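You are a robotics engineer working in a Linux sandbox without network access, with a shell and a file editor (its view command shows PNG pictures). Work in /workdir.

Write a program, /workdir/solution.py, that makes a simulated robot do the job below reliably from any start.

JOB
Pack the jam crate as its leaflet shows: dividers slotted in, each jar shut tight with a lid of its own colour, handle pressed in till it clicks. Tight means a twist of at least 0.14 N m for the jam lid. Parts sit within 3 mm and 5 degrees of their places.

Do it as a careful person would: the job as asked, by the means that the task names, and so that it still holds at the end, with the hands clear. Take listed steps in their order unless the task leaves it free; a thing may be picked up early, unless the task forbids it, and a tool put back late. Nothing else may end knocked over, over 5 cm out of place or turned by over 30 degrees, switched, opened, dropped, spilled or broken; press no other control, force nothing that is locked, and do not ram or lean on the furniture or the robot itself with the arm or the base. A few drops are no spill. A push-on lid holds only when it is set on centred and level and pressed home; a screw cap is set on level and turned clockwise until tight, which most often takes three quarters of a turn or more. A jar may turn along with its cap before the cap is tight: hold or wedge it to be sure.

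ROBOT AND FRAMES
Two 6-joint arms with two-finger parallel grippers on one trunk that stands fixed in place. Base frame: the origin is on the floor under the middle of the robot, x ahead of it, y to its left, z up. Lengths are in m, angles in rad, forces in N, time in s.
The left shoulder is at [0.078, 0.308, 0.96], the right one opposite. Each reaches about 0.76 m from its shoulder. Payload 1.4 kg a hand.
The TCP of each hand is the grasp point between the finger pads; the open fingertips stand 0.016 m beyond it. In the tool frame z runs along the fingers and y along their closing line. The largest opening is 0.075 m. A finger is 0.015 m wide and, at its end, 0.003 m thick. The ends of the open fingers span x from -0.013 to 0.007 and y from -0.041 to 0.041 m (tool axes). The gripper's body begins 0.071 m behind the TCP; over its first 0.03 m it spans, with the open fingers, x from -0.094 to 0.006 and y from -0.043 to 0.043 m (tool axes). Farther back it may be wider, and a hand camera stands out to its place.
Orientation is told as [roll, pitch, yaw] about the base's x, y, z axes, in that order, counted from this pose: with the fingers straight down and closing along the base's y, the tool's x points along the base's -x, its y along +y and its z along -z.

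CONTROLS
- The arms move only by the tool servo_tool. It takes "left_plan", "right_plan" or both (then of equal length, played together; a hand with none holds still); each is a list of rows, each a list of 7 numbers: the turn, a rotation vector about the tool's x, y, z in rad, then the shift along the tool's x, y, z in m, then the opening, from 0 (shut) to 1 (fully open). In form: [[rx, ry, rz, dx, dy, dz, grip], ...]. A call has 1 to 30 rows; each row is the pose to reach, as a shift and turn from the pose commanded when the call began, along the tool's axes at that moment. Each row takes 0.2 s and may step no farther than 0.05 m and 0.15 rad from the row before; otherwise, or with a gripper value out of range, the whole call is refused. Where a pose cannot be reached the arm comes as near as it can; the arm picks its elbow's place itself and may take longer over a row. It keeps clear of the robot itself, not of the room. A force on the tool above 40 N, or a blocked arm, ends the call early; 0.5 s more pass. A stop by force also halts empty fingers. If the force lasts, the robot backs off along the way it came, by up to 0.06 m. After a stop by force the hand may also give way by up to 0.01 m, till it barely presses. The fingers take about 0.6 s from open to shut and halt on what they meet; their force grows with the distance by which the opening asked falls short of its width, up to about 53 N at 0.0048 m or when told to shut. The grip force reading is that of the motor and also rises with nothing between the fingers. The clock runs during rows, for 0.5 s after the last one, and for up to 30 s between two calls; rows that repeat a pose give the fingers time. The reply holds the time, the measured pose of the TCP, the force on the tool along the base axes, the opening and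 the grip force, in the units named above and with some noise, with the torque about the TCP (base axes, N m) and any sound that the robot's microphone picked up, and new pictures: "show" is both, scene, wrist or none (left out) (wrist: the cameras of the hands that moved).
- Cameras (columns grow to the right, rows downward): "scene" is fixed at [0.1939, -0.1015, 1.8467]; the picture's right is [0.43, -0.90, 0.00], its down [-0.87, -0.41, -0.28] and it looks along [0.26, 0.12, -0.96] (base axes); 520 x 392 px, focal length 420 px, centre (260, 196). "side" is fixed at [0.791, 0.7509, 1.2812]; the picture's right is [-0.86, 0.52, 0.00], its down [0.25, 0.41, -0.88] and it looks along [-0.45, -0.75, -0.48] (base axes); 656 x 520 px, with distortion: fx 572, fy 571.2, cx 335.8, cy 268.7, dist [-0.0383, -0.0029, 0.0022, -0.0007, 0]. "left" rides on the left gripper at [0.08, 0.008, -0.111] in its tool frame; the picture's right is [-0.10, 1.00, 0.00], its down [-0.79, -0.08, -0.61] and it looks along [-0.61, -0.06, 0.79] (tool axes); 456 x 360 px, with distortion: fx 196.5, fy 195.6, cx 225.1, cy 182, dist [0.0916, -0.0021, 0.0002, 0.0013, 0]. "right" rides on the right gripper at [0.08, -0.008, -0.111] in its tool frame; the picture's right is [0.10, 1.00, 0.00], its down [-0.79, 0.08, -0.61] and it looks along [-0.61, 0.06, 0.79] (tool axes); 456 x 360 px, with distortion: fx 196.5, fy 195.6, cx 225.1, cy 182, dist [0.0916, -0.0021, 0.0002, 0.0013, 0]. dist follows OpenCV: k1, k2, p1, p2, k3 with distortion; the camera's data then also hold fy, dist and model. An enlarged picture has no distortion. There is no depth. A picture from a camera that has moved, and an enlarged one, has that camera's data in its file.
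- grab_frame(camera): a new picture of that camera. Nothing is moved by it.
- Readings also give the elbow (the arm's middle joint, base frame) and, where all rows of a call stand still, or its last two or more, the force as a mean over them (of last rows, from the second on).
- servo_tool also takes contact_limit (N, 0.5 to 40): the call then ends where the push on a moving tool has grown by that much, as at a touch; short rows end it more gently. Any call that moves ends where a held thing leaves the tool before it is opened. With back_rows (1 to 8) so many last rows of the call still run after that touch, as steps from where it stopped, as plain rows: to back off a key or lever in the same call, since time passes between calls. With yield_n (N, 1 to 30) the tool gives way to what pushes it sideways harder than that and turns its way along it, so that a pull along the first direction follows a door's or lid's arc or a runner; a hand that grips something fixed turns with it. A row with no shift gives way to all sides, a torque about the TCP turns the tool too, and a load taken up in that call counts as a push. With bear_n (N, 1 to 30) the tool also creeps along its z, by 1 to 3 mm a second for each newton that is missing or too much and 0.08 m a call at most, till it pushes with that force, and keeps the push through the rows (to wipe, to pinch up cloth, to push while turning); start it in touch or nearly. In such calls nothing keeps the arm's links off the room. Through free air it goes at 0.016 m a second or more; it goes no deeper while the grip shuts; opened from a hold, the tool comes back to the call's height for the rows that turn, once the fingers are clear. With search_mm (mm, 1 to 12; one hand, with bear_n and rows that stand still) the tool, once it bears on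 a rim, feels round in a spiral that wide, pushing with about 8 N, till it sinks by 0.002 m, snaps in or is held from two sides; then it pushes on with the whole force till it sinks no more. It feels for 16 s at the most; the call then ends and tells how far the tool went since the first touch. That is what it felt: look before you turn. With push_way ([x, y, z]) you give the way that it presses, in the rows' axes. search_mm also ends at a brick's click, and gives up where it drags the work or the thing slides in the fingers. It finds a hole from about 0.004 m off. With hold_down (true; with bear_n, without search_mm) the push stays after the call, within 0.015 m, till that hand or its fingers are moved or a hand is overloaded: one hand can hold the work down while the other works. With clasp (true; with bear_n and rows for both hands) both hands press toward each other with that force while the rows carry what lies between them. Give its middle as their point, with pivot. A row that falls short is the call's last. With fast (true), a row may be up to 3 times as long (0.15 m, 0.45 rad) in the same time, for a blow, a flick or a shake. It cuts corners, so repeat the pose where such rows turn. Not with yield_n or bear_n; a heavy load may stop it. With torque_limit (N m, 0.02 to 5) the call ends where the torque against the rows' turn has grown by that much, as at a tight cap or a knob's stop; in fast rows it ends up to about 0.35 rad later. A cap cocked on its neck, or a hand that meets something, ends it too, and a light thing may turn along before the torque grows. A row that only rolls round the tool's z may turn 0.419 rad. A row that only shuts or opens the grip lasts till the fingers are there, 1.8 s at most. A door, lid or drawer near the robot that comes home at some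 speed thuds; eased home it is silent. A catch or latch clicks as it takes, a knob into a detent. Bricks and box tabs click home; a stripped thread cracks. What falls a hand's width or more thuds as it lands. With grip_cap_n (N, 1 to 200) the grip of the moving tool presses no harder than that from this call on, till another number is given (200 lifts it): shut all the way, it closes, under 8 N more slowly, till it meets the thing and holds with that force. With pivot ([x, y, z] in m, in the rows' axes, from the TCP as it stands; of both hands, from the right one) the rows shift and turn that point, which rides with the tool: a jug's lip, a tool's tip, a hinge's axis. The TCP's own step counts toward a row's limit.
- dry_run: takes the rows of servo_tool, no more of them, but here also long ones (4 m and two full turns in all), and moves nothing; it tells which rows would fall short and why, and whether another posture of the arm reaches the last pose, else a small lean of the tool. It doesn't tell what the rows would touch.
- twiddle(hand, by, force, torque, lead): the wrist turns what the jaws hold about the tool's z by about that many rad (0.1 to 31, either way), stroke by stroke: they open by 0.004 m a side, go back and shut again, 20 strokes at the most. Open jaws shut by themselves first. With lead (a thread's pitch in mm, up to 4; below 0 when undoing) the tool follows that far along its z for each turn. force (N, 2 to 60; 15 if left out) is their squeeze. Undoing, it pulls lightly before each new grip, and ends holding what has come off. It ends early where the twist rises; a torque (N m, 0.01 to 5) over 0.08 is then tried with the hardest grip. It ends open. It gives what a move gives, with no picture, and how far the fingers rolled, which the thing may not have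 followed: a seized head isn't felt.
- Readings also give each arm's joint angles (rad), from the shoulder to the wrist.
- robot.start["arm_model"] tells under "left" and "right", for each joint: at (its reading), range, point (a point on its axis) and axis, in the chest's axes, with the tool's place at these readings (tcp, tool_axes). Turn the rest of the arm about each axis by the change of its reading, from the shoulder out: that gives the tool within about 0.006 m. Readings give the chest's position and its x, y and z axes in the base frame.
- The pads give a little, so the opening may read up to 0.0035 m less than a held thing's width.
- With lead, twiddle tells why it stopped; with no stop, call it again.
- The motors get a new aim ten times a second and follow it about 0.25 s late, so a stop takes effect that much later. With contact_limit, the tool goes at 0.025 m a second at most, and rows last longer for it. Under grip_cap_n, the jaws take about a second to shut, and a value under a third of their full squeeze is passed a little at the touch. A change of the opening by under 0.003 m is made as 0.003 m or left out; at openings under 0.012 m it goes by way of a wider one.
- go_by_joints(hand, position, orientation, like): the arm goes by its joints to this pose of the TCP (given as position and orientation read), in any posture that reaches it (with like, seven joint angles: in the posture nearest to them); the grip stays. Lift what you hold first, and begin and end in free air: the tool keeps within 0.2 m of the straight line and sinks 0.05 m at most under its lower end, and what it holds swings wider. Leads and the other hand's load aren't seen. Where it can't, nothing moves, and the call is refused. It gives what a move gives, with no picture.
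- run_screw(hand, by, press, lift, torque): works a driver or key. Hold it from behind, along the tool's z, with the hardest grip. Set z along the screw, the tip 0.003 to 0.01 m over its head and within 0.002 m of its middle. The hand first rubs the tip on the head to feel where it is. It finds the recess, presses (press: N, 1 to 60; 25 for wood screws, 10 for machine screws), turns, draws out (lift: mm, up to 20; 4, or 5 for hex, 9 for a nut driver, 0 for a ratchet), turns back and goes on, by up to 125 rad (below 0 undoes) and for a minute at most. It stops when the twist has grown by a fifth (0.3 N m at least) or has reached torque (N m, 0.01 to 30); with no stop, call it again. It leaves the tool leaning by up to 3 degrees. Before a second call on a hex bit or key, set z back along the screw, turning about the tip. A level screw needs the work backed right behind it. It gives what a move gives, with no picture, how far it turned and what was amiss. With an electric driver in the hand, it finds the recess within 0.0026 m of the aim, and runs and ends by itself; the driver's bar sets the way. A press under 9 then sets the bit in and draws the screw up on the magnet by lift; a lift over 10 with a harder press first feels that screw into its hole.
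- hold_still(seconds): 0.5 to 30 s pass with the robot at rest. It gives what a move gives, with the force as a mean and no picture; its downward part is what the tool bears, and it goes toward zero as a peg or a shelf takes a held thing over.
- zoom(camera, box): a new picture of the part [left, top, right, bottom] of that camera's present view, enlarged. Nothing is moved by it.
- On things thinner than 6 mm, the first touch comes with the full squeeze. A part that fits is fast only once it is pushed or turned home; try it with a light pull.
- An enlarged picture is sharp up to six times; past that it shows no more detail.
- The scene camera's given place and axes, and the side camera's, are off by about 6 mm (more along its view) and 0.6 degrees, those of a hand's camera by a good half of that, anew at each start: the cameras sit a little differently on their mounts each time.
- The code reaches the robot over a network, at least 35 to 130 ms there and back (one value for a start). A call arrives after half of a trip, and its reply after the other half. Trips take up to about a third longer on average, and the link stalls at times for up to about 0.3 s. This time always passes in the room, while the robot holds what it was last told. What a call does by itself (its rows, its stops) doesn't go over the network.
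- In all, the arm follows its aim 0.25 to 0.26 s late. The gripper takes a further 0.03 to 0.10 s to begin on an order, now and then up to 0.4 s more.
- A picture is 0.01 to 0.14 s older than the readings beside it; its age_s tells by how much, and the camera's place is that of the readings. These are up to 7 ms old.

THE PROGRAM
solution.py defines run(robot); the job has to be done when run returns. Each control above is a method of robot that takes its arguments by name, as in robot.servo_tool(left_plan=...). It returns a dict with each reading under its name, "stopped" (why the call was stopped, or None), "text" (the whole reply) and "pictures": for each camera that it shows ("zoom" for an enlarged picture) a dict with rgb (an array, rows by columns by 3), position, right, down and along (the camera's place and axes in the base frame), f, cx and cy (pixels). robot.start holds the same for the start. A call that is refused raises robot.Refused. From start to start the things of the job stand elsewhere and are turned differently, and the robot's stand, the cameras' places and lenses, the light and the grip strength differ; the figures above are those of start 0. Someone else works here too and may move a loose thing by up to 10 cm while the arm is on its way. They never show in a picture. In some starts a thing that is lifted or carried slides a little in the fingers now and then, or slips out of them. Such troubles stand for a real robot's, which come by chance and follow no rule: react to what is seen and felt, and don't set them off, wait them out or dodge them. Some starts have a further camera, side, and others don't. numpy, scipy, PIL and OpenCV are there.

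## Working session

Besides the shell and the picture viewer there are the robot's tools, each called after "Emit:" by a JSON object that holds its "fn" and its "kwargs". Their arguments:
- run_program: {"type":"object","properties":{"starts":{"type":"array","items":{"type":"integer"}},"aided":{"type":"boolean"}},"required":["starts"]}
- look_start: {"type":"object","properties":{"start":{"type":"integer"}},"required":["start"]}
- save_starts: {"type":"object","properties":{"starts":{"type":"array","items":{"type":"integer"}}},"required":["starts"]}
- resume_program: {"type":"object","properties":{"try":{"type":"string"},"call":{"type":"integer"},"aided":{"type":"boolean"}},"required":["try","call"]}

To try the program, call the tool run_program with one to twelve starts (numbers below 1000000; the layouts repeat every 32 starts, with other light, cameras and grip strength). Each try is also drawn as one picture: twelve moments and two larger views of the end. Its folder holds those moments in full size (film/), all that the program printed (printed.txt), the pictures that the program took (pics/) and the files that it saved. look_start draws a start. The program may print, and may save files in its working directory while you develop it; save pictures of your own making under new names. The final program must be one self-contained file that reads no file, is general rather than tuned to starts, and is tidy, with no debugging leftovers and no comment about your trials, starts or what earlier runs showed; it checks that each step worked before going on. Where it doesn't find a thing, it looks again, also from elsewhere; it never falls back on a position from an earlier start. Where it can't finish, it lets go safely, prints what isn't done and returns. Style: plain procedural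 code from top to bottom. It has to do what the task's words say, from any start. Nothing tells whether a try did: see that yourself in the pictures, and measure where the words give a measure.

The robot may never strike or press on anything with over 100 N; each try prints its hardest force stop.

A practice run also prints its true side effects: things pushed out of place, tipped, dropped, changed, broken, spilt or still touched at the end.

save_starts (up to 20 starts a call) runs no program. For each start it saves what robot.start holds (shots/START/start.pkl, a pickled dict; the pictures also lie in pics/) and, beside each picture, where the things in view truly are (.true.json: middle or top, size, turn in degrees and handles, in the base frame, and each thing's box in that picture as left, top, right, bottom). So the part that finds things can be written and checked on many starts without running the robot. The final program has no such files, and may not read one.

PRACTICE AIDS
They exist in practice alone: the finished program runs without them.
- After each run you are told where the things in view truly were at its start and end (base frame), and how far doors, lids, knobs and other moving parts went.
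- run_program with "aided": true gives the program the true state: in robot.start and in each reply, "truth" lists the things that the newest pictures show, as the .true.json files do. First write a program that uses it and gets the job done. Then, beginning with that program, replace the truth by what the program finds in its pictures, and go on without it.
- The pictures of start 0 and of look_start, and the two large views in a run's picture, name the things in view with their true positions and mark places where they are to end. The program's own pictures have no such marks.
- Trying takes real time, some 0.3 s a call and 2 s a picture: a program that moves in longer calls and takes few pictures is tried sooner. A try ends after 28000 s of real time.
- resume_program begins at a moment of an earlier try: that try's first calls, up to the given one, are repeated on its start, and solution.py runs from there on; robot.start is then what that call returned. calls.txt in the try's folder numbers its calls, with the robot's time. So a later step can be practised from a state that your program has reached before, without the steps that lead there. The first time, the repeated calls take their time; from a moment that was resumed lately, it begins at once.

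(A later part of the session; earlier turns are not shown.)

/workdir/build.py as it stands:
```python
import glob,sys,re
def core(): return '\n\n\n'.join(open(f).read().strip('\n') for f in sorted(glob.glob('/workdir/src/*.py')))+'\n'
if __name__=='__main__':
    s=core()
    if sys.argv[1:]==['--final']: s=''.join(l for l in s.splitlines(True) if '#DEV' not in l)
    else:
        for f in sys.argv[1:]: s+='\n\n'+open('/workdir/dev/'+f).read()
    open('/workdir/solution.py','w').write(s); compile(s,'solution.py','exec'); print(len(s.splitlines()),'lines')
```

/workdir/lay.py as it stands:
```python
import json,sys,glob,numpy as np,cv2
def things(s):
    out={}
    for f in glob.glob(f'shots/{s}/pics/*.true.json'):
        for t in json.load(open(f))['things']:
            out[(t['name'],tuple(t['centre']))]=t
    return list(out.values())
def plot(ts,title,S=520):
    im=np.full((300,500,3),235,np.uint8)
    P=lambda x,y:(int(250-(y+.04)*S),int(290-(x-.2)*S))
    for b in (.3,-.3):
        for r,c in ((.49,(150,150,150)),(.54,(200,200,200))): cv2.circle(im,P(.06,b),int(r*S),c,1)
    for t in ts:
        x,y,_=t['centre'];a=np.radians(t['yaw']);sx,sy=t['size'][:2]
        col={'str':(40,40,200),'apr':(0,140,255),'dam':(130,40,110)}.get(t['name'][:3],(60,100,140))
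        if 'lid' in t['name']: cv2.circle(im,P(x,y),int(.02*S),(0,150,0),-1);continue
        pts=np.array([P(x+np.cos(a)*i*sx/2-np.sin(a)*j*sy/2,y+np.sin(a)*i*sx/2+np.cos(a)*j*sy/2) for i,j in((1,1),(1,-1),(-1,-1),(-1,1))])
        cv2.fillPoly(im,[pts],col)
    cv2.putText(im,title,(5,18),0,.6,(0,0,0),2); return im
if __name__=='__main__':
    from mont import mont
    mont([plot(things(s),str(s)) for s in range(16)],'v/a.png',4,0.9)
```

```bash
cd /workdir && cat src/j_handle.py src/k_job.py
```

```text
# ---------------------------------------------------------------- picking up and setting down

WIGGLE = np.r_[circle(1.3 * MM, 6), circle(2.6 * MM, 8)]
NUDGE = spread(0.05, 3, 4, 0.05)
PINCH = np.array([2 * DEG, 0.4 * DEG, 1.5 * DEG, 0.5 * MM, 1.5 * MM, 0.3 * MM])
SLIDE = np.array([0.3 * DEG, 3 * DEG, 0.3 * DEG, 3 * MM, 0.1 * MM, 3 * MM])


def height_over(name, base, home):
    return place(name, base)[2, 3] - home[2, 3]


def holding_at(hand, name, base, home, height, aside=(0, 0)):
    """The tool pose that holds a part this high over its home in the frame of base."""
    return place(base) @ shift(*aside, height) @ home @ inverse(place(name, hand))


def holds_something(hand):
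    return readings[hand + "_grip_width"] > 1.5 * MM and notes[hand + " opening"] == 0


def still_held(robot, hand, name):
    """Looks how a part lies in the hand now. Returns whether it is still there."""
    loosen(name, 0.08 * SLIDE)
    if holds_something(hand) and not measure(robot, hand, name, SLIDE):
        measure(robot, hand, name, 3 * SLIDE)
    return holds_something(hand)


def note_pinch(hand, name):
    """Takes in that the middle plane of a pinched part, or its axis, lies midway between the pads."""
    placed, effect = relative(name, hand)
    kind, (x, _, z) = kind_of(name), carry(inverse(placed), PAD)
    if kind in ("short", "long"):
        points = np.array([(x + dx * MM, 0, z + dz * MM) for dx in (-20, 20) for dz in (-20, 20)])
    elif kind == "handle":
        points = np.array([(x + dx * MM, 0, BAR_Z) for dx in (-12, 12)])
    else:
        points = np.array([(0, 0, z + dz * MM) for dz in (-12, 12)])
    rows = np.c_[np.cross(points, placed[1, :3]), np.tile(placed[1, :3], (len(points), 1))] / (0.3 * MM)
    correct(effect, rows.T @ rows, -rows.T @ carry(placed, points)[:, 1] / (0.3 * MM))


def shut_on(robot, hand, name):
    """Shuts the fingers. Returns whether they met the part's width; from then on it rides with the hand."""
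    kind = kind_of(name)
    width = set_opening(robot, hand, 0)
    say("width", width)  #DEV
    if not -2.5 * MM < width - WIDTHS[kind] < 1.5 * MM:
        set_opening(robot, hand, min(FULL_OPENING, max(width, WIDTHS[kind]) + 12 * MM))
        return False
    attach(name, hand)
    if kind != "crate":
        loosen(name, PINCH * ((0.3, 1, 1, 1, 1, 1) if kind == "handle" else 1))
        note_pinch(hand, name)
    return True


def grip(robot, hand, name, grasp):
    """Takes hold of a part with this grasp, looking at it on the way. Returns whether that worked."""
    kind = kind_of(name)
    notes[hand + " opening"] = WIDTHS[kind] + 18 * MM

    def over(height):
        return shift(z=height) @ place(name) @ grasp

    if not travel(robot, hand, joints_for(hand, over(LIFTS[kind] + 5 * MM))) or not undisturbed(robot):
        return False
    if root_of(name) != name and not measure(robot, hand, root_of(name), NUDGE):
        return False
    view = view_of(robot, hand, name, 8 * MM)
    if not recognise(view, name, NUDGE) or kind == "jar" and notes["labels"][name] < 0.6 and read_labels(view, name):
        return False
    if glide(robot, hand, over(22 * MM)) or not measure(robot, hand, name):
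        return False
    if not settle(robot, hand, lambda: over(20 * MM), PAD[None], level=1.2 * MM, height=4 * MM):
        return False
    glide(robot, hand, over(0), 6 * MM)
    settle(robot, hand, lambda: over(0), PAD[None], level=1.0 * MM, height=1.3 * MM, tries=4)
    measure(robot, hand, name)
    say("before close", tw(inverse(over(0)) @ place(hand)))  #DEV
    near = settle(robot, hand, lambda: over(0), PAD[None], level=2 * MM, height=2 * MM, tries=2)
    return near and shut_on(robot, hand, name)


def line_up(robot, hand, name, base, home, entry):
    """Brings the held part to just above the height entry. Returns whether it is held and its goal is in sight."""
    corners = models[name]["corners"]
    feet = corners[corners[:, 2] < corners[:, 2].min() + MM]
    if not (still_held(robot, hand, name) and measure(robot, hand, root_of(base), NUDGE)):
        return False
    if base in JARS:
        measure(robot, hand, base)
    glide(robot, hand, holding_at(hand, name, base, home, entry + 6 * MM), 8 * MM)
    measure(robot, hand, root_of(base))
    if not still_held(robot, hand, name):
        return False
    settle(robot, hand, lambda: holding_at(hand, name, base, home, entry + 4 * MM), carry(place(name, hand), feet))
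    say("settled", tw(inverse(home) @ place(name, base)))  #DEV
    return holds_something(hand)


def lower(robot, hand, name, base, home, floor, asides=()):
    """Lowers the held part in short steps to the height floor over its home. Returns whether it got there.

    Where it meets something, it keeps a light push and tries these level offsets.
    """
    lag, aside, asides = 0.0, (0, 0), iter(asides)
    while height_over(name, base, home) > floor:
        height, step = height_over(name, base, home), 3 * MM
        if lag > 8 * MM:
            step, aside = 0.6 * MM, next(asides, None)
        if aside is None or glide(robot, hand, holding_at(hand, name, base, home, height - step, aside)):
            return False
        lag += step - height + height_over(name, base, home)
        say("lower", tw(inverse(home) @ place(name, base)), "lag %.1f" % (lag / MM), readings[hand + "_wrist_force"])  #DEV
    return True


def bring(robot, hand, task):
    """Takes the held part to the home that suits its grasp best and starts it in. Returns that home, or None."""
    name, base, entry = task["name"], task["base"], task["entry"]
    costs = finishing(hand, task, inverse(place(name, hand))[None])[:, 0]
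    home = task["homes"][costs.argmin()]
    say("deliver", name, base, "%.1f" % costs.min())  #DEV
    if np.isinf(costs.min()) or not travel(robot, hand, joints_for(hand, holding_at(hand, name, base, home, entry + 20 * MM))):
        return None
    if base is None:
        return home if still_held(robot, hand, name) else None
    for attempt in range(3):
        if attempt and name == "handle":
            measure(robot, "scene", base)
            measure(robot, "scene", name, SLIDE)
        if not line_up(robot, hand, name, base, home, entry):
            return None
        if lower(robot, hand, name, base, home, entry - 5 * MM, WIGGLE):
            return home
        rise(robot, hand, entry + 20 * MM - height_over(name, base, home))
    return None


def let_go(robot, hand, name, base, home):
    """Opens the hand and backs off; the part is taken to stand in its home or, on the table, right under the hand."""
    set_opening(robot, hand, WIDTHS[kind_of(name)] + 12 * MM)
    if base is None:
        lay_down(name, None, upright((*place(name)[:2, 3], TABLE_Z), yaw_of(place(name))), spread(0.1, 1.5, 1.5, 0.1))
    else:
        set_frame(name, base, home, spread(0.3, 2, 1, 0.3) if name in JARS else spread(0.3, 0.3, 0.4, 0.4))
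    loosen(hand, spread(0.2, 0.2, 0.7, 1))
    rise(robot, hand, 30 * MM)


def set_down(robot, hand, name, home):
    """Sets the held part on the table. Returns whether it is seen standing there."""
    glide(robot, hand, holding_at(hand, name, None, home, 7 * MM), 8 * MM)
    lower(robot, hand, name, None, home, -12 * MM, [(0, 0)] * 3)
    if not holds_something(hand) or height_over(name, None, home) > 6 * MM:
        return False
    let_go(robot, hand, name, None, home)
    notes["moved"].append(name)
    return measure(robot, hand, name, NUDGE)


def draw_crate(robot, hand, home):
    """Slides the gripped crate to another place, hardly lifting it."""
    glide(robot, hand, shift(z=6 * MM) @ place(hand))
    glide(robot, hand, holding_at(hand, "crate", None, home, 4 * MM), 6 * MM)
    return set_down(robot, hand, "crate", upright((*place("crate")[:2, 3], TABLE_Z), yaw_of(home)))


# ---------------------------------------------------------------- the last stretch: sliding in, screwing on, pressing home

LID_SEAT = shift(z=56 * MM)
TIGHT_TWIST, LEAST_TURN = 0.32, 120 * DEG


def slide_home(robot, hand, name, base, home):
    """Slides a part that has entered down to its seat. Returns whether it got there."""
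    glide(robot, hand, holding_at(hand, name, base, home, -5 * MM), 8 * MM)
    push = 2 if name in JARS else 6
    push_down(robot, hand, push)
    measure(robot, hand, base, NUDGE)
    say("down", tw(inverse(home) @ place(name, base)), readings[hand + "_wrist_force"])  #DEV
    seated = height_over(name, base, home) < (5 * MM if name in JARS else 2.5 * MM)
    push_down(robot, hand, -push)
    return seated


def press_home(robot, hand, name, base, home):
    """Presses the handle harder and harder till it clicks. Returns whether it did."""
    lower(robot, hand, name, base, home, -4 * MM)
    push, clicked = 0, False
    while push < 40 and not clicked:
        if push_down(robot, hand, 2):
            return False
        push, clicked = push + 2, any(sound in readings["text"].partition("heard:")[2] for sound in ("snap", "click"))
        say("press", push, tw(inverse(home) @ place(name, base)), readings[hand + "_wrist_force"])  #DEV
    push_down(robot, hand, -push)
    return clicked


def swivel(robot, hand, name, angle, climb=0.0):
    """Turns the hand about the upright axis of a lid."""
    axis = place(name)[:3, 3]
    shares = np.linspace(0, 1, 2 + int(abs(angle) / 0.11))[1:]
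    tools = [upright(axis + climb * min(1, 3 * share) * UP, angle * share) @ shift(*-axis) @ place(hand) for share in shares]
    return play(robot, hand, joints_for(hand, np.array(tools)))


def square_up(robot, hand, lid, jar):
    """Turns a jar, by its tight lid, back till it stands square in its cell."""
    askew = -6 * DEG
    for _ in range(3):
        swivel(robot, hand, lid, -askew)
        loosen(jar, spread(0.2, 3, 1, 0.2))
        if not (measure(robot, hand, "crate", NUDGE) and measure(robot, hand, jar)):
            return
        askew = wrap(yaw_of(place(jar, "crate")), np.pi / 2).clip(-3 * DEG, 3 * DEG)
        say("askew", jar, "%.1f" % (wrap(yaw_of(place(jar, "crate")), np.pi / 2) / DEG), "%.2f" % readings[hand + "_wrist_torque"][2])  #DEV
        if abs(askew) < 1.5 * DEG:
            return


def screw_home(robot, hand, name, jar, home):
    """Turns a lid clockwise, stroke by stroke, till it is tight; the cell keeps the jar from turning with it."""
    grasp, twists = inverse(place(name, hand)), [0.1] * 3
    lower(robot, hand, name, jar, home, -6 * MM)
    for _ in range(10):
        turned, excess = 0.0, 0.0
        while turned < STROKE_STEPS * HEADINGS[1] - DEG and excess < TIGHT_TWIST:
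            step = HEADINGS[1] / (1 if excess < 0.1 else 2)
            if swivel(robot, hand, name, -step, -0.06 * MM) or not holds_something(hand):
                return False
            twists.append(readings[hand + "_wrist_torque"][2])
            turned, excess = turned + step, twists[-1] - np.percentile(twists, 40)
            notes["turned"][name] += step
            say("turn %.0f" % (notes["turned"][name] / DEG), tw(place(name, jar))[3:], readings[hand + "_wrist_force"], "%.2f" % twists[-1])  #DEV
        if excess >= TIGHT_TWIST:
            square_up(robot, hand, name, jar)
            return notes["turned"][name] > LEAST_TURN
        set_opening(robot, hand, WIDTHS["lid"] + 10 * MM)
        set_frame(name, jar, shift(z=1.5 * MM) @ home, spread(0.5, 0, 0.3, 1))
        swivel(robot, hand, name, wrap(yaw_of(place(name) @ grasp @ inverse(place(hand)))), 5 * MM)
        measure(robot, hand, name)
        settle(robot, hand, lambda: place(name) @ grasp, PAD[None], level=1 * MM, height=1.3 * MM, tries=5)
        if not shut_on(robot, hand, name):
            return False
        glide(robot, hand, shift(z=-5 * MM) @ place(hand))
    return False


def sits_right(robot, hand, name, base, home):
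    """Looks at a part that has been let go, a divider from the side. Returns whether it is not seen out of its place."""
    if kind_of(name) in ("short", "long"):
        across = place(name)[:3, 1] * np.sign(place(name)[:3, 1] @ (ARM_FOOT[hand] - place(name))[:3, 3])
        notes[hand + " opening"] = FULL_OPENING
        hover_over(robot, hand, place(name)[:3, 3] + (0.1 if kind_of(name) == "short" else 0.02) * across, 0.11)
    measure(robot, hand, root_of(base), NUDGE)
    measure(robot, hand, name, spread(3, 1, 1.5, 5))
    error = inverse(home) @ place(name, base)
    say("LEFT AT", name, tw(error))  #DEV
    return np.abs(to_twist(error)[:3]).max() < 4 * DEG and np.abs(error[:3, 3]).max() < 2.5 * MM


def seat(robot, hand, name, base, home):
    """Takes a part that has entered all the way home and lets go. Returns whether it sits there."""
    if base is None:
        return set_down(robot, hand, name, home)
    finish = screw_home if base in JARS else press_home if (name, base) == ("handle", "crate") else slide_home
    finished = finish(robot, hand, name, base, home)
    let_go(robot, hand, name, base, home)
    return sits_right(robot, hand, name, base, home) and finished
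# ---------------------------------------------------------------- the job

GROOVES = {"short divider 1": (-28.5 * MM, np.pi / 2), "short divider 2": (28.5 * MM, np.pi / 2), "long divider": (0, 0)}
PARTS = [*GROOVES, *JARS, *LIDS, "handle"]
HANDLE_SEAT = 12 * MM
MOST_SETBACKS = 14


def look_over(robot):
    """Makes sure of where the things on the table are, and searches for missing ones, if need be with the hands' cameras."""
    for hand in HANDS:
        if riding_on(hand) != ["crate"]:
            park(robot, hand)
    for name in on_table():
        if name == "crate":
            notes["purple_end"] = place(name)[:3, 0]
        if not measure(robot, "scene", name, NUDGE):
            say("LOST", name)  #DEV
            del models[name]
    view = take_view(robot, "scene")
    notes.setdefault("mat", find_mat(view))
    find_in_view(robot, view)
    map_strangers(view)
    for hand, y in (("right", -0.25), ("right", -0.05), ("left", 0.05), ("left", 0.25)):
        point = np.array([notes["mat"][:, 0].mean(), y, TABLE_Z])
        if missing() and not any(map(riding_on, HANDS)) and hover_over(robot, hand, point, 0.22):
            say("MISSING", missing())  #DEV
            find_in_view(robot, take_view(robot, hand, SPOTS[::8, ::8].reshape(-1, 3)))
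            map_strangers(view)


def calibrate(robot, hand):
    """Learns where a hand's camera sits from the fingers, and where the hand truly is from the crate."""
    for swing in (0, 0.7, -0.7):
        if hover_over(robot, hand, place("crate")[:3, 3], 0.15, swing):
            for opening in (30 * MM, FULL_OPENING) if swing == 0 else ():
                set_opening(robot, hand, opening)
                measure(robot, hand, hand)
            measure(robot, hand, "crate")


def unrack(name):
    """From now on a part that stands in the rack counts as a thing of its own."""
    if name in notes["racked"]:
        notes["racked"].remove(name)
        models["rack"], models[name] = build_model("rack"), build_model(name)
        set_frame(name, "rack", RACK_PLACES[name], np.array([0.7 * DEG, 0.1 * DEG, 0.3 * DEG, 1 * MM, 0.3 * MM, 0.1 * MM]))


def jar_task(name):
    """A jar goes to its colour's far cell first, with its labels toward the crate's long sides if it possibly can."""
    twins = [other for other in notes["done"] if other in JARS and colour_of(other) == colour_of(name)]
    row = -np.sign(place(twins[0], "crate")[1, 3]) if twins else np.copysign(1, place("crate")[0, 1])
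    homes = [upright((CELL_X[colour_of(name)], row * CELL_Y, FLOOR_Z), quarter * np.pi / 2) for quarter in range(4)]
    return new_task(name, "crate", homes, 35 * MM, (0, 30, 0, 30))


def open_tasks():
    """The tasks that are left of the first step of the leaflet that isn't done."""
    left = [name for name in PARTS if name not in notes["done"]]
    if left[0] in RACK_PLACES:
        unrack(left[0])
        x, yaw = GROOVES.get(left[0], (0, 0))
        seat, rim = (FLOOR_Z, WALL_Z) if left[0] in GROOVES else (HANDLE_SEAT, SOCKET_Z)
        tasks = [new_task(left[0], "crate", [upright((x, 0, seat), yaw + half) for half in (0, np.pi)], rim - seat)]
    elif left[0] in JARS:
        tasks = [jar_task(name) for name in left if name in JARS]
    else:
        tasks = [new_task(name, jar, [LID_SEAT @ upright((0, 0, 0), yaw) for yaw in HEADINGS], JAR_HEIGHT - LID_SEAT[2, 3])
                 for name in left if name in LIDS for jar in JARS if colour_of(jar) == colour_of(name)
                 and riding_on(jar) == ([] if name in on_table() else [name])]
    tasks = [task for task in tasks if task["name"] in models]
    for task in filter(begun, tasks):
        now = place(task["name"], task["base"])
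        if task["base"] in JARS:
            set_frame(task["name"], task["base"], LID_SEAT, spread(1, 0, 0.5, 1.5))
            return [task]
        return [dict(task, homes=task["homes"][[np.abs(task["homes"] - now).sum((1, 2)).argmin()]], extras=0.0)]
    return tasks


def next_plan():
    """The next thing to do: a preparation, a task of the leaflet, or a relay that brings its part within reach."""
    if "crate" not in models or "rack" not in models:
        return None
    tasks = open_tasks()
    plan = None if riding_on("crate") else plan_preparation()
    plan = plan or cheapest(map(plan_direct, tasks))
    if plan is None or plan["cost"] > 7 and plan["task"]["base"] is not None and plan["task"]["name"] != "crate":
        loose = [task for task in tasks if kind_of(task["name"]) in RADII]
        plan = cheapest([plan] + [plan_relay(task["name"], place("crate"), task) for task in loose])
    return plan


def carry_out(robot, plan):
    """Carries out a plan and ticks its part off where it has reached its place. Returns whether all went well."""
    task, hand, name = plan["task"], plan["hand"], plan["task"]["name"]
    checkpoint()  #DEV
    say("PLAN", name, "->", task["base"], hand, "cost %.1f" % plan["cost"], "pitch %.0f" % (180 - tilt_of(plan["grasp"]) / DEG), task["homes"][0][:2, 3] / MM)  #DEV
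    resumed = begun(task)
    if not grip(robot, hand, name, plan["grasp"]):
        return False
    if name == "crate":
        return draw_crate(robot, hand, task["homes"][0])
    if resumed:
        home = min(task["homes"], key=lambda home: np.abs(home - place(name, task["base"])).sum())
    else:
        notes["turned"][name] = 0.0
        rise(robot, hand, 25 * MM)
        home = bring(robot, hand, task) if still_held(robot, hand, name) else None
    if home is None or not seat(robot, hand, name, task["base"], home):
        return False
    if task["base"] is not None:
        notes["done"].append(name)
    if name in GROOVES:
        notes["slotted"][name] = home
        models["crate"] = build_model("crate")
        del models[name]
    return True


def put_back(robot, hand, name):
    """Frees a hand: what came from the rack goes back there, anything else onto a spot that is seen to be bare."""
    if name == "crate":
        set_down(robot, hand, name, upright((*place(name)[:2, 3], TABLE_Z), yaw_of(place(name))))
        return
    if name in RACK_PLACES:
        leans = [pose(turn(yaw * UP) @ turn([roll * DEG, 0, 0])) for roll in (0, -3, 3) for yaw in (0, np.pi)]
        task = new_task(name, "rack", RACK_PLACES[name] @ leans, 11 * MM, (0, 0, 2, 2, 2, 2))
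    else:
        map_strangers(take_view(robot, "scene"))
        task = new_task(name, None, [upright(spot, yaw) for spot in free_spots(name, place("crate")) for yaw in HEADINGS[::2]])
    home = bring(robot, hand, task) if len(task["homes"]) and task["base"] in [None, *models] else None
    if home is not None:
        seat(robot, hand, name, task["base"], home)


def recover(robot):
    """After a setback: empties the hands and takes a fresh look at everything."""
    for hand in HANDS:
        if place(hand)[2, 3] < TABLE_Z + 0.14 and riding_on(hand) != ["crate"]:
            rise(robot, hand, 20 * MM)
        for name in riding_on(hand):
            if holds_something(hand):
                put_back(robot, hand, name)
        for name in riding_on(hand):
            if not holds_something(hand):
                say("DROPPED", name)  #DEV
                del models[name]
    look_over(robot)


def pack(robot):
    look_over(robot)
    for hand in HANDS if "crate" in models else ():
        calibrate(robot, hand)
    setbacks = 0
    while len(notes["done"]) < len(PARTS) and setbacks < MOST_SETBACKS:
        plan = None if any(map(riding_on, HANDS)) else next_plan()
        if plan is None or not carry_out(robot, plan):
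            setbacks += 1
            say("SETBACK", setbacks, plan is None)  #DEV
            recover(robot)


def run(robot):
    robot = Traced(robot)  #DEV
    set_up_frames(robot.start)
    pack(robot)
    for hand in HANDS:
        park(robot, hand)
    checkpoint()  #DEV
    left = [name for name in PARTS if name not in notes["done"]]
    print("Not done: " + ", ".join(left) if left else "The crate is packed.")
```

```bash
cd /workdir && cat dev/trace.py dev/plans.sh dev/st.py; cat dev/mock.py | head -120
```

```text
import pickle, os, time, sys, json
LOG = open('trace.txt', 'w'); NCALL = [0]; FITS = []
np.set_printoptions(precision=1, suppress=True, linewidth=200)
def say(*a):
    print('[%d %.0fs]' % (NCALL[0], readings.get('t', 0)), *a, file=LOG, flush=True)
def tw(T):
    t = to_twist(T); return np.r_[t[:3] / DEG, t[3:] / MM]
class Traced:
    def __init__(s, robot):
        s.robot = robot; s.start = robot.start; s.Refused = robot.Refused
    def __getattr__(s, name):
        f = getattr(s.robot, name)
        def g(**k):
            r = f(**k); NCALL[0] += 1
            opts = {a: b for a, b in k.items() if not a.endswith('plan')}
            if r.get('truth'): notes['truth'] = {**notes.get('truth', {}), NCALL[0]: r['truth']}
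            extra = [l for l in r['text'].splitlines() if not l.startswith(('left', 'right', 'chest', 't:'))] if name != 'zoom' and name != 'grab_frame' else []
            if name != 'zoom' and (opts or extra or r.get('stopped')):
                h = k.get('hand') or ('left' if 'left_plan' in k else 'right')
                say('   call', name, opts, 'F', r.get(h + '_wrist_force'), 'M', r.get(h + '_wrist_torque'), 'w', r.get(h + '_grip_width'), str(r.get('stopped'))[:75], [e[:200] for e in extra if not r.get('stopped') or r['stopped'][:30] not in e])
            return r
        return g
_fit_view, _fit_model = fit_view, fit_model
LAST = {}; DRY = {}
def fit_model(view, model, placed, cov, others):
    out = _fit_model(view, model, placed, cov, others)
    LAST.setdefault('first', (placed, cov)); LAST.update(placed=placed @ from_twist(out[0]), others=others, model=model, info=out[1])
    return out
def fit_view(view, name, least):
    LAST.clear(); q = _fit_view(view, name, least)
    if least == np.inf or (q < least and DRY.get("n") == NCALL[0] and not DRY.get("wide")):
        DRY.update(n=NCALL[0], wide=least != np.inf, q=q); return q
    i, cue, w = visible_edges(view, LAST['model'], LAST['placed'], LAST['others'])
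    im = cv2.resize(view['image'][:, :, ::-1].clip(0, 255).astype(np.uint8), None, fx=1.5, fy=1.5, interpolation=cv2.INTER_CUBIC)
    for u, c in zip(project(view, carry(LAST['placed'], LAST['model']['point'][i])), cue.any(1)):
        cv2.circle(im, (int(((u[0] + .5) * 1.5 - .5) * 16), int(((u[1] + .5) * 1.5 - .5) * 16)), 14, (0, 255, 0) if c else (255, 0, 255), -1, cv2.LINE_AA, 4)
    cv2.putText(im, '%d %s %.2f' % (NCALL[0], name, q), (4, 18), 0, .6, (0, 255, 255), 2)
    cv2.imwrite('raw%04d.jpg' % NCALL[0], view['image'][:, :, ::-1].clip(0, 255).astype(np.uint8), [cv2.IMWRITE_JPEG_QUALITY, 96])
    cv2.imwrite('fit%04d.jpg' % NCALL[0], im, [cv2.IMWRITE_JPEG_QUALITY, 80])
    d = inverse(LAST['first'][0]) @ LAST['placed']
    say('fit', view['camera'][:5], name, 'q %.2f' % q, 'n', len(i), 'moved', tw(d), 'other %.2f' % DRY['q'] if DRY.get('n') == NCALL[0] else '', '' if q >= least else 'REJECTED')
    FITS.append(dict(n=NCALL[0], name=name, camera=view['camera'], q=q, placed=LAST['placed'], info=LAST['info'], first=LAST['first'], f=view['f'], centre=view['centre'],
                     read={h: frames[h + ' joints']['read'] for h in HANDS}, width={h: readings[h + '_grip_width'] for h in HANDS}, parent=frames[name]['parent'],
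                     others={o: place(o, view['camera']) for o in [*models, *HANDS] if o != name}, racked=list(notes['racked']), slotted=dict(notes['slotted'])))
    return q
def checkpoint():
    pickle.dump((frames, list(models), {k: v for k, v in notes.items()}, covariance, NCALL[0]), open('state%04d.pkl' % NCALL[0], 'wb')); say('checkpoint'); pickle.dump(FITS, open('fits.pkl', 'wb')) 
def restore(robot, path):
    f, m, n, c, k = pickle.load(open(path, 'rb')); frames.update(f); notes.update(n); covariance[:] = c; NCALL[0] = k
    for name in m: models[name] = build_model(name)
    if 'left_position' in robot.start: note(robot.start)
def snap(robot, camera, points, tag):
    p = take_view(robot, camera, np.array(points))
    if p is not None: cv2.imwrite('snap%04d_%s.jpg' % (NCALL[0], tag), p['image'][:, :, ::-1].clip(0, 255).astype(np.uint8))
#!/bin/bash
# compact plan list of a trace
awk '/PLAN/{for(i=1;i<=NF;i++) if($i=="->"){n=$4" "substr($5,1,1)$6; sub(/->/,"",n); to=$(i+1)} ; for(i=1;i<=NF;i++){ if($i=="cost"){c=$(i+1);h=substr($(i-1),1,1)} if($i=="pitch")p=$(i+1)}; printf "%s%s %s%s/%s, ", n, (to=="None"?"*":""), h, c, p} /SETBACK|DROPPED|LOST|MISSING|SLIPPED|no route/{$1="";$2=""; printf "<%s >", $0} END{print ""}' $1 | sed 's/ d1/1/g;s/ d2/2/g;s/long d/long/g;s/SETBACK/SB/g;s/ False//g;s/crate -[A-Za-z]*/CRATE/g;s/handle -crate/handle/g;s/jar /J/g;s/lid /L/g'
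import sys; sys.path.insert(0,'/workdir'); sys.path.insert(0,'/workdir/dev')
import pickle, build, numpy as np
np.set_printoptions(precision=3, suppress=True, linewidth=200)
exec(compile(build.core(),'core','exec'))
def tw(T):
    t = to_twist(T); return np.r_[t[:3] / DEG, t[3:] / MM]
def load_state(path):
    f, m, n, c, k = pickle.load(open(path, 'rb'))
    for t in (frames,models,notes): t.clear()
    frames.update(f); notes.update(n); covariance[:] = c
    for name in m: models[name] = build_model(name)
    for h in HANDS: readings[h+'_grip_width']=notes[h+' opening']
import json
def load_view(path,camera='scene'):
    j=json.load(open(path+'.json')); im=cv2.imread(path+'.png')[:,:,::-1]
    return {"camera":camera+" camera","image":cv2.GaussianBlur(np.asarray(im,np.float32),(0,0),0.7),"f":j['f'],"centre":np.array([j['cx'],j['cy']])-0.5}
def say(*a): pass
"""Offline kinematic stand-in: python3 dev/mock.py devfile starts..."""
import sys,os,time,pickle,traceback; sys.path.insert(0,'/workdir'); os.chdir('/workdir')
import build, numpy as np, cv2
from lay import things
def make(start,files):
    S={}
    src=build.core()+''.join('\n\n'+open('/workdir/dev/'+f).read() for f in files)
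    open('/tmp/mocksrc.py','w').write(src)
    st=pickle.load(open(f'/workdir/shots/{start}/start.pkl','rb')); ts=things(start)
    os.makedirs(f'/tmp/mock{start}',exist_ok=True); os.chdir(f'/tmp/mock{start}')
    exec(compile(src,'/tmp/mocksrc.py','exec'),S); os.chdir('/workdir')
    g=type('G',(),{'__getattr__':lambda s,k:S[k]})()
    class R:
        Refused=RuntimeError
        def __init__(s):
            s.start=st; s.T={h:g.read_tool(st,h) for h in g.HANDS}; s.w={h:.075 for h in g.HANDS}; s.t=0; s.turned={}
        def reply(s,stopped=None):
            s.n=getattr(s,'n',0)+1
            r={'t':s.t,'stopped':stopped,'text':'heard: snap' if s.n%7==0 and g.riding_on('right')==['handle'] else '','pictures':{}}
            for h in g.HANDS:
                r.update({h+'_position':s.T[h][:3,3].tolist(),h+'_orientation':g.Rotation.from_matrix(s.T[h][:3,:3]@g.FINGERS_DOWN).as_euler('xyz').tolist(),h+'_grip_width':s.w[h],h+'_grasp_force':0,h+'_wrist_force':[0,0,0],h+'_wrist_torque':[0,0,.5*(s.n%37==0)]})
            return r
        def servo_tool(s,left_plan=None,right_plan=None,**k):
            for h,rows in (('left',left_plan),('right',right_plan)):
                if rows is None: continue
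                rows=np.array(rows); assert 1<=len(rows)<=30 and (0<=rows[:,6]).all() and (rows[:,6]<=1).all()
                P=np.r_[[np.eye(4)],g.from_twist(rows[:,:6])]; d=g.to_twist(np.linalg.inv(P[:-1])@P[1:])
                assert np.linalg.norm(d[:,:3],axis=1).max()<=.15 and np.linalg.norm(d[:,3:],axis=1).max()<=.05,'row too long'
                old=s.T[h]; s.T[h]=s.T[h]@P[-1]; s.t+=.5+.2*len(rows); w=rows[-1,6]*.075
                q=g.arm_joints(g.inverse(g.ARM_FOOT[h])@old@P); m=np.minimum(q-g.JOINT_LOW,g.JOINT_HIGH-q).min(0)
                if m.min()<0: print('   LIMIT',h,m.round(2))
                held=g.riding_on(h)
                for n in held:
                    W=s.T[h]@g.place(n,h); rest=g.TABLE_Z; c=g.inverse(g.place('crate'))@W
                    if n in g.RACK_PLACES: rest+=.006*(abs(c[0,3])>.09 or abs(c[1,3])>.06)
                    if n!='crate' and abs(c[0,3])<.09 and abs(c[1,3])<.06: rest+={'lid':g.FLOOR_Z+g.LID_SEAT[2,3],'handle':.012}.get(g.kind_of(n),g.FLOOR_Z)
                    s.T[h]=g.shift(z=max(0,rest-W[2,3]))@s.T[h]
                if w<.003:
                    near=min((n for n in g.models if n!='rack'),key=lambda n:np.linalg.norm(g.carry(g.place(n),g.models[n]['point'])-g.carry(s.T[h],g.PAD),axis=1).min()+.003*(n=='crate')-.008*n.startswith('lid'))
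                    w=g.WIDTHS[g.kind_of(held[0] if held else near)]-.0005
                s.w[h]=w
            return s.reply()
    def find(robot,view):
        col={'str':'red','apr':'orange','dam':'purple'}; cnt={}; k=0; found={}
        for t in ts:
            T=g.upright((*t['centre'][:2],g.TABLE_Z),np.radians(t['yaw']))
            if 'crate' in t['name']: found['crate']=T
            elif 'long' in t['name']: found['rack']=T
            elif 'jar' in t['name']: c=col[t['name'][:3]]; cnt[c]=cnt.get(c,0)+1; found[f'jar {c} {cnt[c]}']=T
            elif 'lid' in t['name']: found[f"lid {list(g.JAMS)[k%3]} {1+k//3}"]=T; k+=1
        for n,T in found.items():
            if n not in g.frames: g.models[n]=g.build_model(n); g.set_frame(n,None,T,g.spread(.1,1,1,.1))
        xs=[T[0,3] for T in found.values()]; mid=found['rack'][0,3]-.056; ry=found['rack'][1,3]
        g.notes['mat']=np.array([[mid-.188,ry-.10],[mid+.188,.43]])
        g.notes['room']=g.distance_to(g.on_mat(g.SPOTS,0)&(g.SPOTS[...,1]>ry+.585)); g.notes['labels'].update({n:2 for n in g.JARS})
    no=lambda *a,**k:True
    S.update(find_in_view=find,measure=no,recognise=no,view_of=no,take_view=no,undisturbed=no,find_mat=no,map_strangers=no,push_down=lambda r,h,f:g.stand(r,h),MOCK=True)
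    return S,R()
if __name__=='__main__':
    for s in sys.argv[2:]:
        t=time.time(); S,r=make(int(s),['trace.py',*[f for f in sys.argv[1].split(',') if f!='-']]); os.chdir(f'/tmp/mock{s}')
        try: S['run'](r)
        except Exception: print(traceback.format_exc()[-900:])
        os.chdir('/workdir'); print('start',s,'sim %.0f s'%r.t,'real %.0f s'%(time.time()-t))
```

```bash
cd /workdir && for s in 1 2 4 9; do echo "== $s"; dev/plans.sh runs/021_start$s/trace.txt; done; grep -n "SETBACK" runs/021_start4/trace.txt runs/021_start1/trace.txt
```

```text
== 1
CRATE* r0.0/10, short1 r1.9/10, short2 r1.9/10, long r3.1/7, Jo2 r0.2/15, Jr2 r0.7/20, Jr1 l1.6/25, Jo1 r1.6/25, Jp1 r3.8/30, Jp2 l5.5/35, Lp1 r0.1/10, Lo1 r0.3/15, Lr1 r0.3/10, Lo2 r1.8/10, Lr2 r2.1/20, Lp2 r3.5/25, <  SLIPPED Lpurple 2 ><  SB 1 ><  SLIPPED rack >Lp2 r0.6/10, handle r0.2/15, 
== 2
Lp2* l5.0/10, Lo2* l5.0/10, CRATE* l0.0/10, short1 r2.1/15, short2 r1.9/10, long r3.1/11, <  SLIPPED longivider ><  SLIPPED longivider ><  SB 1 ><  SLIPPED rack >long l0.9/10, <  SLIPPED longivider ><  SB 2 >long l0.9/10, <  SLIPPED longivider ><  SB 3 >long l0.9/10, <  SLIPPED longivider ><  SB 4 >long l0.9/10, <  SLIPPED longivider ><  SB 5 >long l0.9/10, <  SLIPPED longivider ><  SB 6 >long l0.9/10, <  SLIPPED longivider ><  SB 7 >long l0.9/10, <  SLIPPED longivider ><  SB 8 >long l0.9/10, Jr1 l0.0/10, Jo1 l0.0/10, <  SB 9 ><  DROPPED Jorange 1 >Jo1 l0.0/10, <  SB 10 ><  LOST Jorange 1 >Jo1 l0.0/10, Jo2 l0.0/10, Jp2 l0.2/15, Jr2 l1.0/20, <  SB 11 ><  DROPPED Jred 2 >Jr2 l0.7/20, Jp1 l1.6/25, Lo2 l0.1/10, Lp1 r0.2/10, Lr1 l0.3/5, Lp2 l1.6/15, <  SB 12 ><  SLIPPED crate >Lp2 l1.6/15, Lr2 l7.9/40, Lo1 r9.9/40, handle r1.1/20, 
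== 4
Lo2* r6.6/25, short1 r1.9/10, short2 r1.9/10, long r3.1/7, Jo2 r0.0/10, Jr2 r0.2/15, Jr1 l0.2/15, Jo1 l1.6/25, Jp2 r4.3/35, <  SB 1 >Jp2 r0.0/10, <  SB 2 >Jp2 r0.0/10, <  SB 3 ><  SLIPPED Jpurple 2 >Jp2 r0.0/10, Jp1 l4.3/35, Lo2 r0.1/10, Lp1 r0.3/10, Lr2 r0.4/15, Lp2 r1.7/10, Lr1 r2.3/5, Lo1 r2.8/20, handle r0.0/10, <  SLIPPED handle ><  SB 4 ><  SLIPPED crate >handle r0.0/10, 
== 9
Lr1* r5.0/10, CRATE* r0.0/10, short1 r1.9/10, short2 r1.9/10, long r3.1/7, Jp2 r0.2/15, <  SB 1 ><  LOST Jpurple 2 >Jr1 l1.4/20, Jr2 l0.2/15, Jp2 r1.6/25, Jo1 l2.8/30, Jo2 l1.0/20, Jp1 l4.3/35, Lr1 r0.1/10, Lp1 r0.2/10, Lr2 r0.3/15, Lp2 r0.5/10, Lo1 r0.6/10, Lo2 r1.6/10, handle r0.0/10, 
runs/021_start4/trace.txt:317:[423 421s] SETBACK 1 False
runs/021_start4/trace.txt:420:[555 538s] SETBACK 2 False
runs/021_start4/trace.txt:523:[685 654s] SETBACK 3 False
runs/021_start4/trace.txt:1155:[1544 1492s] SETBACK 4 False
runs/021_start1/trace.txt:750:[1007 959s] SETBACK 1 False
```

```bash
cd /workdir && sed -n 285,318p runs/021_start4/trace.txt | cut -c1-190; echo ...; sed -n 398,421p runs/021_start4/trace.txt | cut -c1-190; echo ...; sed -n 500,570p runs/021_start4/trace.txt | grep -v "scene" | cut -c1-190
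```

```text
[386 390s] lower [-0.5 -0.7  0.4 -0.4 -2.2 34.7] lag 13.6 [1.3, 0.5, 2.8]
[387 391s] lower [-0.3 -0.5  0.2 -0.1 -2.  34.5] lag 14.1 [-2.6, -0.3, 1.6]
[388 392s] lower [ 0.4  0.1  0.1 -0.3 -1.5 34.3] lag 14.5 [-2.1, -1.5, 1.5]
[389 393s] lower [ 0.2  0.   0.   1.  -1.6 34.1] lag 14.9 [-0.1, 0.4, 3.2]
[390 394s] lower [-0.5  0.5 -0.1  1.6 -1.6 34.2] lag 15.6 [2.9, -0.3, 2.8]
[391 394s] lower [-0.4  0.3 -0.1  1.5 -1.5 34.2] lag 16.2 [3.9, 1.0, 3.8]
[392 395s] lower [-0.7  0.1  0.1  1.  -1.2 34.3] lag 16.9 [5.2, 1.8, 1.0]
[393 396s] lower [-0.8 -0.5 -0.1 -0.4 -2.  34.7] lag 17.9 [7.6, 4.3, 0.6]
[397 399s] fit right jar purple 2 q 0.36 n 176 moved [ 0.4  0.4  0.2  0.1 -0.4 -0.3] other 0.38 
[398 399s] fit right crate q 0.77 n 239 moved [ 0.3  0.2 -0.   0.4  1.4  0.3] other 0.77 
[400 401s] fit right crate q 0.74 n 215 moved [ 0.   0.   0.2 -1.2 -0.1 -0.3]  
[401 401s] fit right jar purple 2 q 0.40 n 176 moved [ 0.4  0.2 -0.1 -0.  -0.  -0.2] other 0.40 
[402 403s] settled [-0.1 -0.1 -0.1 -0.3 -0.3 40.4]
[403 404s] lower [-0.2 -0.1 -0.   0.1 -0.5 37.9] lag 0.4 [-0.1, 0.1, -0.3]
[404 404s] lower [ 0.2 -0.1  0.1 -0.5  0.4 35. ] lag 0.5 [0.7, -1.0, -0.7]
[405 405s] lower [-0.4  0.   0.   0.8 -1.9 34.8] lag 3.3 [-0.1, -0.3, -0.8]
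[406 406s] lower [-0.5 -0.  -0.1 -0.8 -2.9 34.7] lag 6.2 [4.3, 1.5, 1.2]
[407 407s] lower [-0.5  0.1  0.2  1.2 -1.8 34.1] lag 8.6 [-1.9, -0.5, 1.1]
[408 408s] lower [-0.5 -0.  -0.1 -0.5 -2.6 34.3] lag 9.4 [-0.2, -0.6, 2.8]
[409 409s] lower [-0.4  0.1  0.1 -0.6 -2.3 34.2] lag 9.9 [-3.1, -0.4, 2.2]
[410 409s] lower [-0.1  0.1 -0.1  0.3 -2.1 34.1] lag 10.4 [-2.7, -0.7, 1.4]
[411 410s] lower [-0.1  0.1  0.1  1.3 -1.9 34.5] lag 11.4 [0.8, -1.0, 2.7]
[412 411s] lower [-0.3 -0.2 -0.   1.1 -1.7 34.2] lag 11.7 [2.4, 0.5, 4.8]
[413 412s] lower [-0.8 -0.3 -0.1  0.2 -2.2 34.3] lag 12.5 [2.5, 1.2, 1.7]
[414 413s] lower [-0.6 -0.5  0.3 -0.5 -1.4 34.4] lag 13.1 [-2.2, -0.5, -0.4]
[415 414s] lower [ 0.1 -0.2  0.2  0.7 -0.9 34.1] lag 13.4 [-2.5, -0.1, 0.6]
[416 414s] lower [ 0.3 -0.2  0.1 -1.  -1.4 34.2] lag 14.1 [0.9, 1.3, 1.4]
[417 415s] lower [ 0.2  0.3 -0.3  1.1 -0.9 33.8] lag 14.4 [-5.6, -2.6, 0.4]
[418 416s] lower [ 0.1  0.2 -0.2  1.1 -1.1 34. ] lag 15.2 [2.4, -0.1, 2.3]
[419 417s] lower [-0.3  0.1 -0.2  1.8 -0.8 34.1] lag 15.9 [3.0, -0.5, 2.6]
[420 418s] lower [-0.9 -0.   0.1  0.5 -1.  34.5] lag 16.8 [2.4, 0.8, 2.1]
[421 418s] lower [-0.8 -0.1 -0.1 -0.2 -1.  34. ] lag 16.9 [-1.3, 0.3, 0.5]
[423 421s] SETBACK 1 False
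[425 422s] deliver jar purple 2 None 0.0
...
[527 514s] fit right crate q 0.80 n 267 moved [-0.1 -0.   0.1  0.6  0.4 -0.2] other 0.79 
[529 516s] fit right crate q 0.79 n 242 moved [-0.1  0.1 -0.   0.1  0.8 -0.1]  
[530 516s] fit right jar purple 2 q 0.55 n 163 moved [ 0.   0.2  0.  -0.4  0.   0.2] other 0.55 
[535 521s] settled [-0.1  0.1 -0.1 -0.5 -0.5 38.8]
[536 522s] lower [-0.1 -0.1  0.1  0.9 -0.5 37.6] lag 1.8 [2.3, 0.5, -0.5]
[537 522s] lower [-0.1 -0.  -0.  -0.1 -0.  36.2] lag 3.4 [2.2, 1.2, 0.8]
[538 523s] lower [-0.1 -0.  -0.  -0.1 -0.1 36. ] lag 6.2 [3.4, 1.5, 2.3]
[539 524s] lower [-0.1 -0.  -0.  -0.2 -0.1 35.8] lag 9.0 [0.9, 0.2, 3.1]
[540 525s] lower [-0.1 -0.  -0.  -0.4 -0.3 35.9] lag 9.7 [2.2, 0.8, 2.2]
[541 526s] lower [-0.1 -0.  -0.  -0.5 -0.  35.6] lag 10.0 [-2.9, -0.7, 2.6]
[542 527s] lower [-0.1 -0.   0.2  1.   0.3 35.7] lag 10.7 [-3.2, -0.9, 2.8]
[543 528s] lower [ 0.  -0.  -0.1 -0.1 -0.3 35.7] lag 11.3 [-5.3, -0.3, 3.1]
[544 529s] lower [-0.1 -0.  -0.1  0.4 -0.4 35.8] lag 12.0 [2.0, 0.9, 4.2]
[545 529s] lower [-0.1 -0.3 -0.   0.1 -0.3 35.5] lag 12.3 [0.3, 0.4, 3.6]
[546 530s] lower [-0.2 -0.  -0.  -0.4 -0.6 35.6] lag 13.0 [-1.3, -0.9, 3.0]
[547 531s] lower [-0.2 -0.  -0.  -0.6 -0.7 35.5] lag 13.5 [-2.7, -0.2, 3.2]
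[548 532s] lower [ 0.6  0.   0.3 -0.7 -0.6 35.7] lag 14.3 [-6.6, -1.7, 2.9]
[549 533s] lower [ 0.6  0.1 -0.2 -0.4 -1.  36. ] lag 15.2 [0.4, 1.3, 4.9]
[550 534s] lower [-0.1  0.2 -0.1  1.3 -1.  35.8] lag 15.6 [1.1, 0.9, 4.0]
[551 534s] lower [-0.3  0.1 -0.   1.8 -0.5 35.5] lag 15.9 [2.3, 1.1, 4.6]
[552 535s] lower [-0.7 -0.2 -0.1  1.3 -1.1 35.2] lag 16.2 [2.5, 1.7, 5.1]
[553 536s] lower [-0.8 -0.3  0.   0.  -1.  34.8] lag 16.4 [-1.4, 1.2, 4.9]
[555 538s] SETBACK 2 False
[558 540s] deliver jar purple 2 None 0.0
...
[655 629s] fit right crate q 0.77 n 270 moved [-0.1  0.1 -0.   0.5 -0.1 -0.1] other 0.77 
[657 630s] fit right crate q 0.78 n 252 moved [-0.   0.  -0.  -0.   0.9 -0.2]  
[658 630s] fit right jar purple 2 q 0.55 n 162 moved [ 0.1 -0.   0.  -0.   0.1  0. ] other 0.55 
[663 635s] settled [-0.  -0.1 -0.   0.7 -0.2 39.9]
[664 636s] lower [-0.   0.1  0.1  1.  -0.  37.6] lag 0.7 [2.5, 0.9, 0.2]
[665 637s] lower [-0.  -0.  -0.  -0.3 -0.6 36.4] lag 2.5 [-0.1, 0.1, 1.1]
[666 638s] lower [-0.  -0.  -0.   0.4 -0.2 35.6] lag 4.7 [-5.2, -2.7, 1.4]
[667 638s] lower [-0.2 -0.  -0.  -0.2 -0.7 35.9] lag 8.0 [-0.5, 0.0, 2.7]
[668 639s] lower [-0.4 -0.1 -0.1 -0.3 -0.8 35.9] lag 11.0 [2.2, 1.2, 3.1]
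[669 640s] lower [-0.4 -0.   0.   0.4 -0.9 35.9] lag 11.7 [6.5, 2.4, 3.2]
[670 641s] lower [-0.2 -0.  -0.  -0.7 -1.2 35.7] lag 12.0 [-1.5, 0.5, 2.5]
[671 642s] lower [-0.   0.1 -0.  -0.6 -1.1 35.7] lag 12.6 [-0.6, -0.5, 3.3]
[672 643s] lower [-0.   0.1 -0.   0.2 -0.7 35.6] lag 13.2 [-3.4, -0.3, 2.8]
[673 644s] lower [-0.3 -0.1 -0.   0.5 -0.9 35.9] lag 14.0 [3.4, 1.7, 4.5]
[674 644s] lower [-0.2 -0.  -0.  -0.1 -0.9 35.7] lag 14.4 [-2.7, -0.2, 3.0]
[675 645s] lower [-0.3 -0.1 -0.1 -0.  -1.  35.7] lag 15.0 [2.2, 0.3, 5.7]
[676 646s] lower [-0.1  0.   0.3 -0.8 -1.  35.2] lag 15.2 [-3.7, 0.0, 2.7]
[677 647s] lower [ 0.4 -0.1  0.1 -0.8 -1.  35.6] lag 16.1 [-7.0, -1.8, 3.2]
[678 648s] lower [ 0.1 -0.2 -0.3  0.1 -1.6 35.8] lag 16.9 [3.0, 1.7, 5.8]
[679 648s] lower [-0.   0.3  0.1  1.6 -0.8 35.3] lag 17.0 [-2.6, -1.6, 4.5]
[680 649s] lower [-0.3  0.1 -0.   1.7 -1.  35.3] lag 17.6 [2.5, 1.3, 5.5]
[681 650s] lower [-0.7 -0.1 -0.1  0.1 -1.5 35.5] lag 18.4 [9.2, 3.4, 4.2]
[682 651s] lower [-0.8 -0.2 -0.1 -0.4 -0.3 34.7] lag 18.2 [-7.6, -2.8, 2.5]
[685 654s] SETBACK 3 False
[687 656s] deliver jar purple 2 None 0.0
[689 660s] fit right jar purple 2 q 0.59 n 162 moved [-0.3  0.1  0.4 -0.1 -0.4 -0. ] other 0.60 
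[691 663s] lower [ 0.1 -0.2 -0.1  0.8  0.7  3.4] lag 0.7 [0.3, 0.9, -0.8]
[692 663s] lower [ 0.  -0.1 -0.2  0.1 -0.7  0.8] lag 1.1 [0.9, 0.8, 0.9]
[693 664s] lower [-0.2  0.2  0.   1.3 -1.   0.9] lag 4.2 [3.5, 5.1, -0.5]
[694 665s] lower [-0.4  0.1  0.3 -0.2  0.2  0.7] lag 7.0 [4.0, 3.1, 3.3]
[695 666s] lower [ 0.2 -0.3  0.2 -0.1  0.1  0.8] lag 10.1 [2.9, 3.2, 4.1]
[696 667s] lower [ 0.1 -0.2  0.2 -0.4 -0.3  0.2] lag 10.1 [-3.3, -4.3, 2.5]
[697 668s] lower [ 0.1 -0.2  0.2  0.1 -0.7  0.5] lag 11.0 [-0.7, -1.4, 2.8]
[698 668s] lower [-0.3  0.3  0.1 -0.  -0.7 -0. ] lag 11.1 [-7.5, -8.2, 4.4]
[702 673s] fit right jar purple 2 q 0.58 n 195 moved [-0.2  0.   1.5  0.2  0.3  0.2] other 0.58 
[707 679s] SLIPPED jar purple 2
[714 679s] checkpoint
[714 679s] PLAN jar purple 2 -> crate right cost 0.0 pitch 10 [57.  28.7]
[716 688s] bare {}
[717 688s] fit right jar purple 2 q 0.66 n 197 moved [-0.1 -0.   0.2 -0.3  0.3 -0.2] other 0.66 
[719 689s] fit right jar purple 2 q 0.65 n 194 moved [-0.1 -0.2  0.2  0.2 -0.  -0.3]  
[722 692s] fit right jar purple 2 q 0.64 n 191 moved [ 0.   0.   0.1  0.5 -0.8  0.3]  
[722 692s] before close [0.2 0.  0.2 0.4 0.8 0.2]
[723 693s] width 0.0339
[726 696s] fit right jar purple 2 q 0.68 n 161 moved [-0.1  0.1  0.1 -0.3 -0.1  0.4] other 0.68 
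[726 696s] deliver jar purple 2 crate 0.0
[728 701s] fit right jar purple 2 q 0.61 n 161 moved [ 0.   0.1 -0.2 -0.3  0.1  0.2] other 0.61 
[729 701s] fit right crate q 0.77 n 246 moved [ 0.1  0.3  0.1 -0.1  3.2 -0.3] other 0.78 
[731 703s] fit right crate q 0.79 n 243 moved [-0.2  0.  -0.   0.4  0.3 -0.3]  
[732 703s] fit right jar purple 2 q 0.61 n 161 moved [ 0.   0.  -0.1 -0.2  0.   0.1] other 0.61 
[737 708s] settled [ 0.1  0.1  0.2  0.8  0.1 38.1]
[738 708s] lower [-0.   0.2 -0.   0.2  0.4 35.9] lag 0.8 [-7.4, -4.6, -2.6]
[739 709s] lower [ 0.1  0.1 -0.1 -1.2  0.1 32.7] lag 0.6 [-1.1, 0.0, -0.5]
[740 710s] lower [-0.   0.1 -0.  -0.4  0.2 32.1] lag 3.0 [0.0, -0.1, -1.0]
[741 711s] lower [-0.  -0.  -0.1 -0.5  0.1 31.3] lag 5.2 [1.6, 0.6, 0.9]
[742 712s] lower [ 0.1 -0.   0.   0.3  0.8 29.1] lag 6.0 [-1.8, -0.1, 0.4]
[745 714s] fit right crate q 0.82 n 230 moved [-0.2  0.1  0.1  0.2  0.3 -0.9] other 0.82 
[745 714s] down [ 0.1  0.1 -0.1 -0.7 -0.7  0.3] [-10.7, -2.4, 3.7]
[750 719s] fit right crate q 0.81 n 341 moved [-0.2  0.   0.2 -0.7 -0.3  0.7] other 0.80 
[751 719s] fit right jar purple 2 q 0.59 n 160 moved [-0.2  0.1  0.4 -0.5 -0.7  0.5] other 0.58 
[751 719s] LEFT AT jar purple 2 [-0.   0.   0.3 -0.2 -0.5  0. ]
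```

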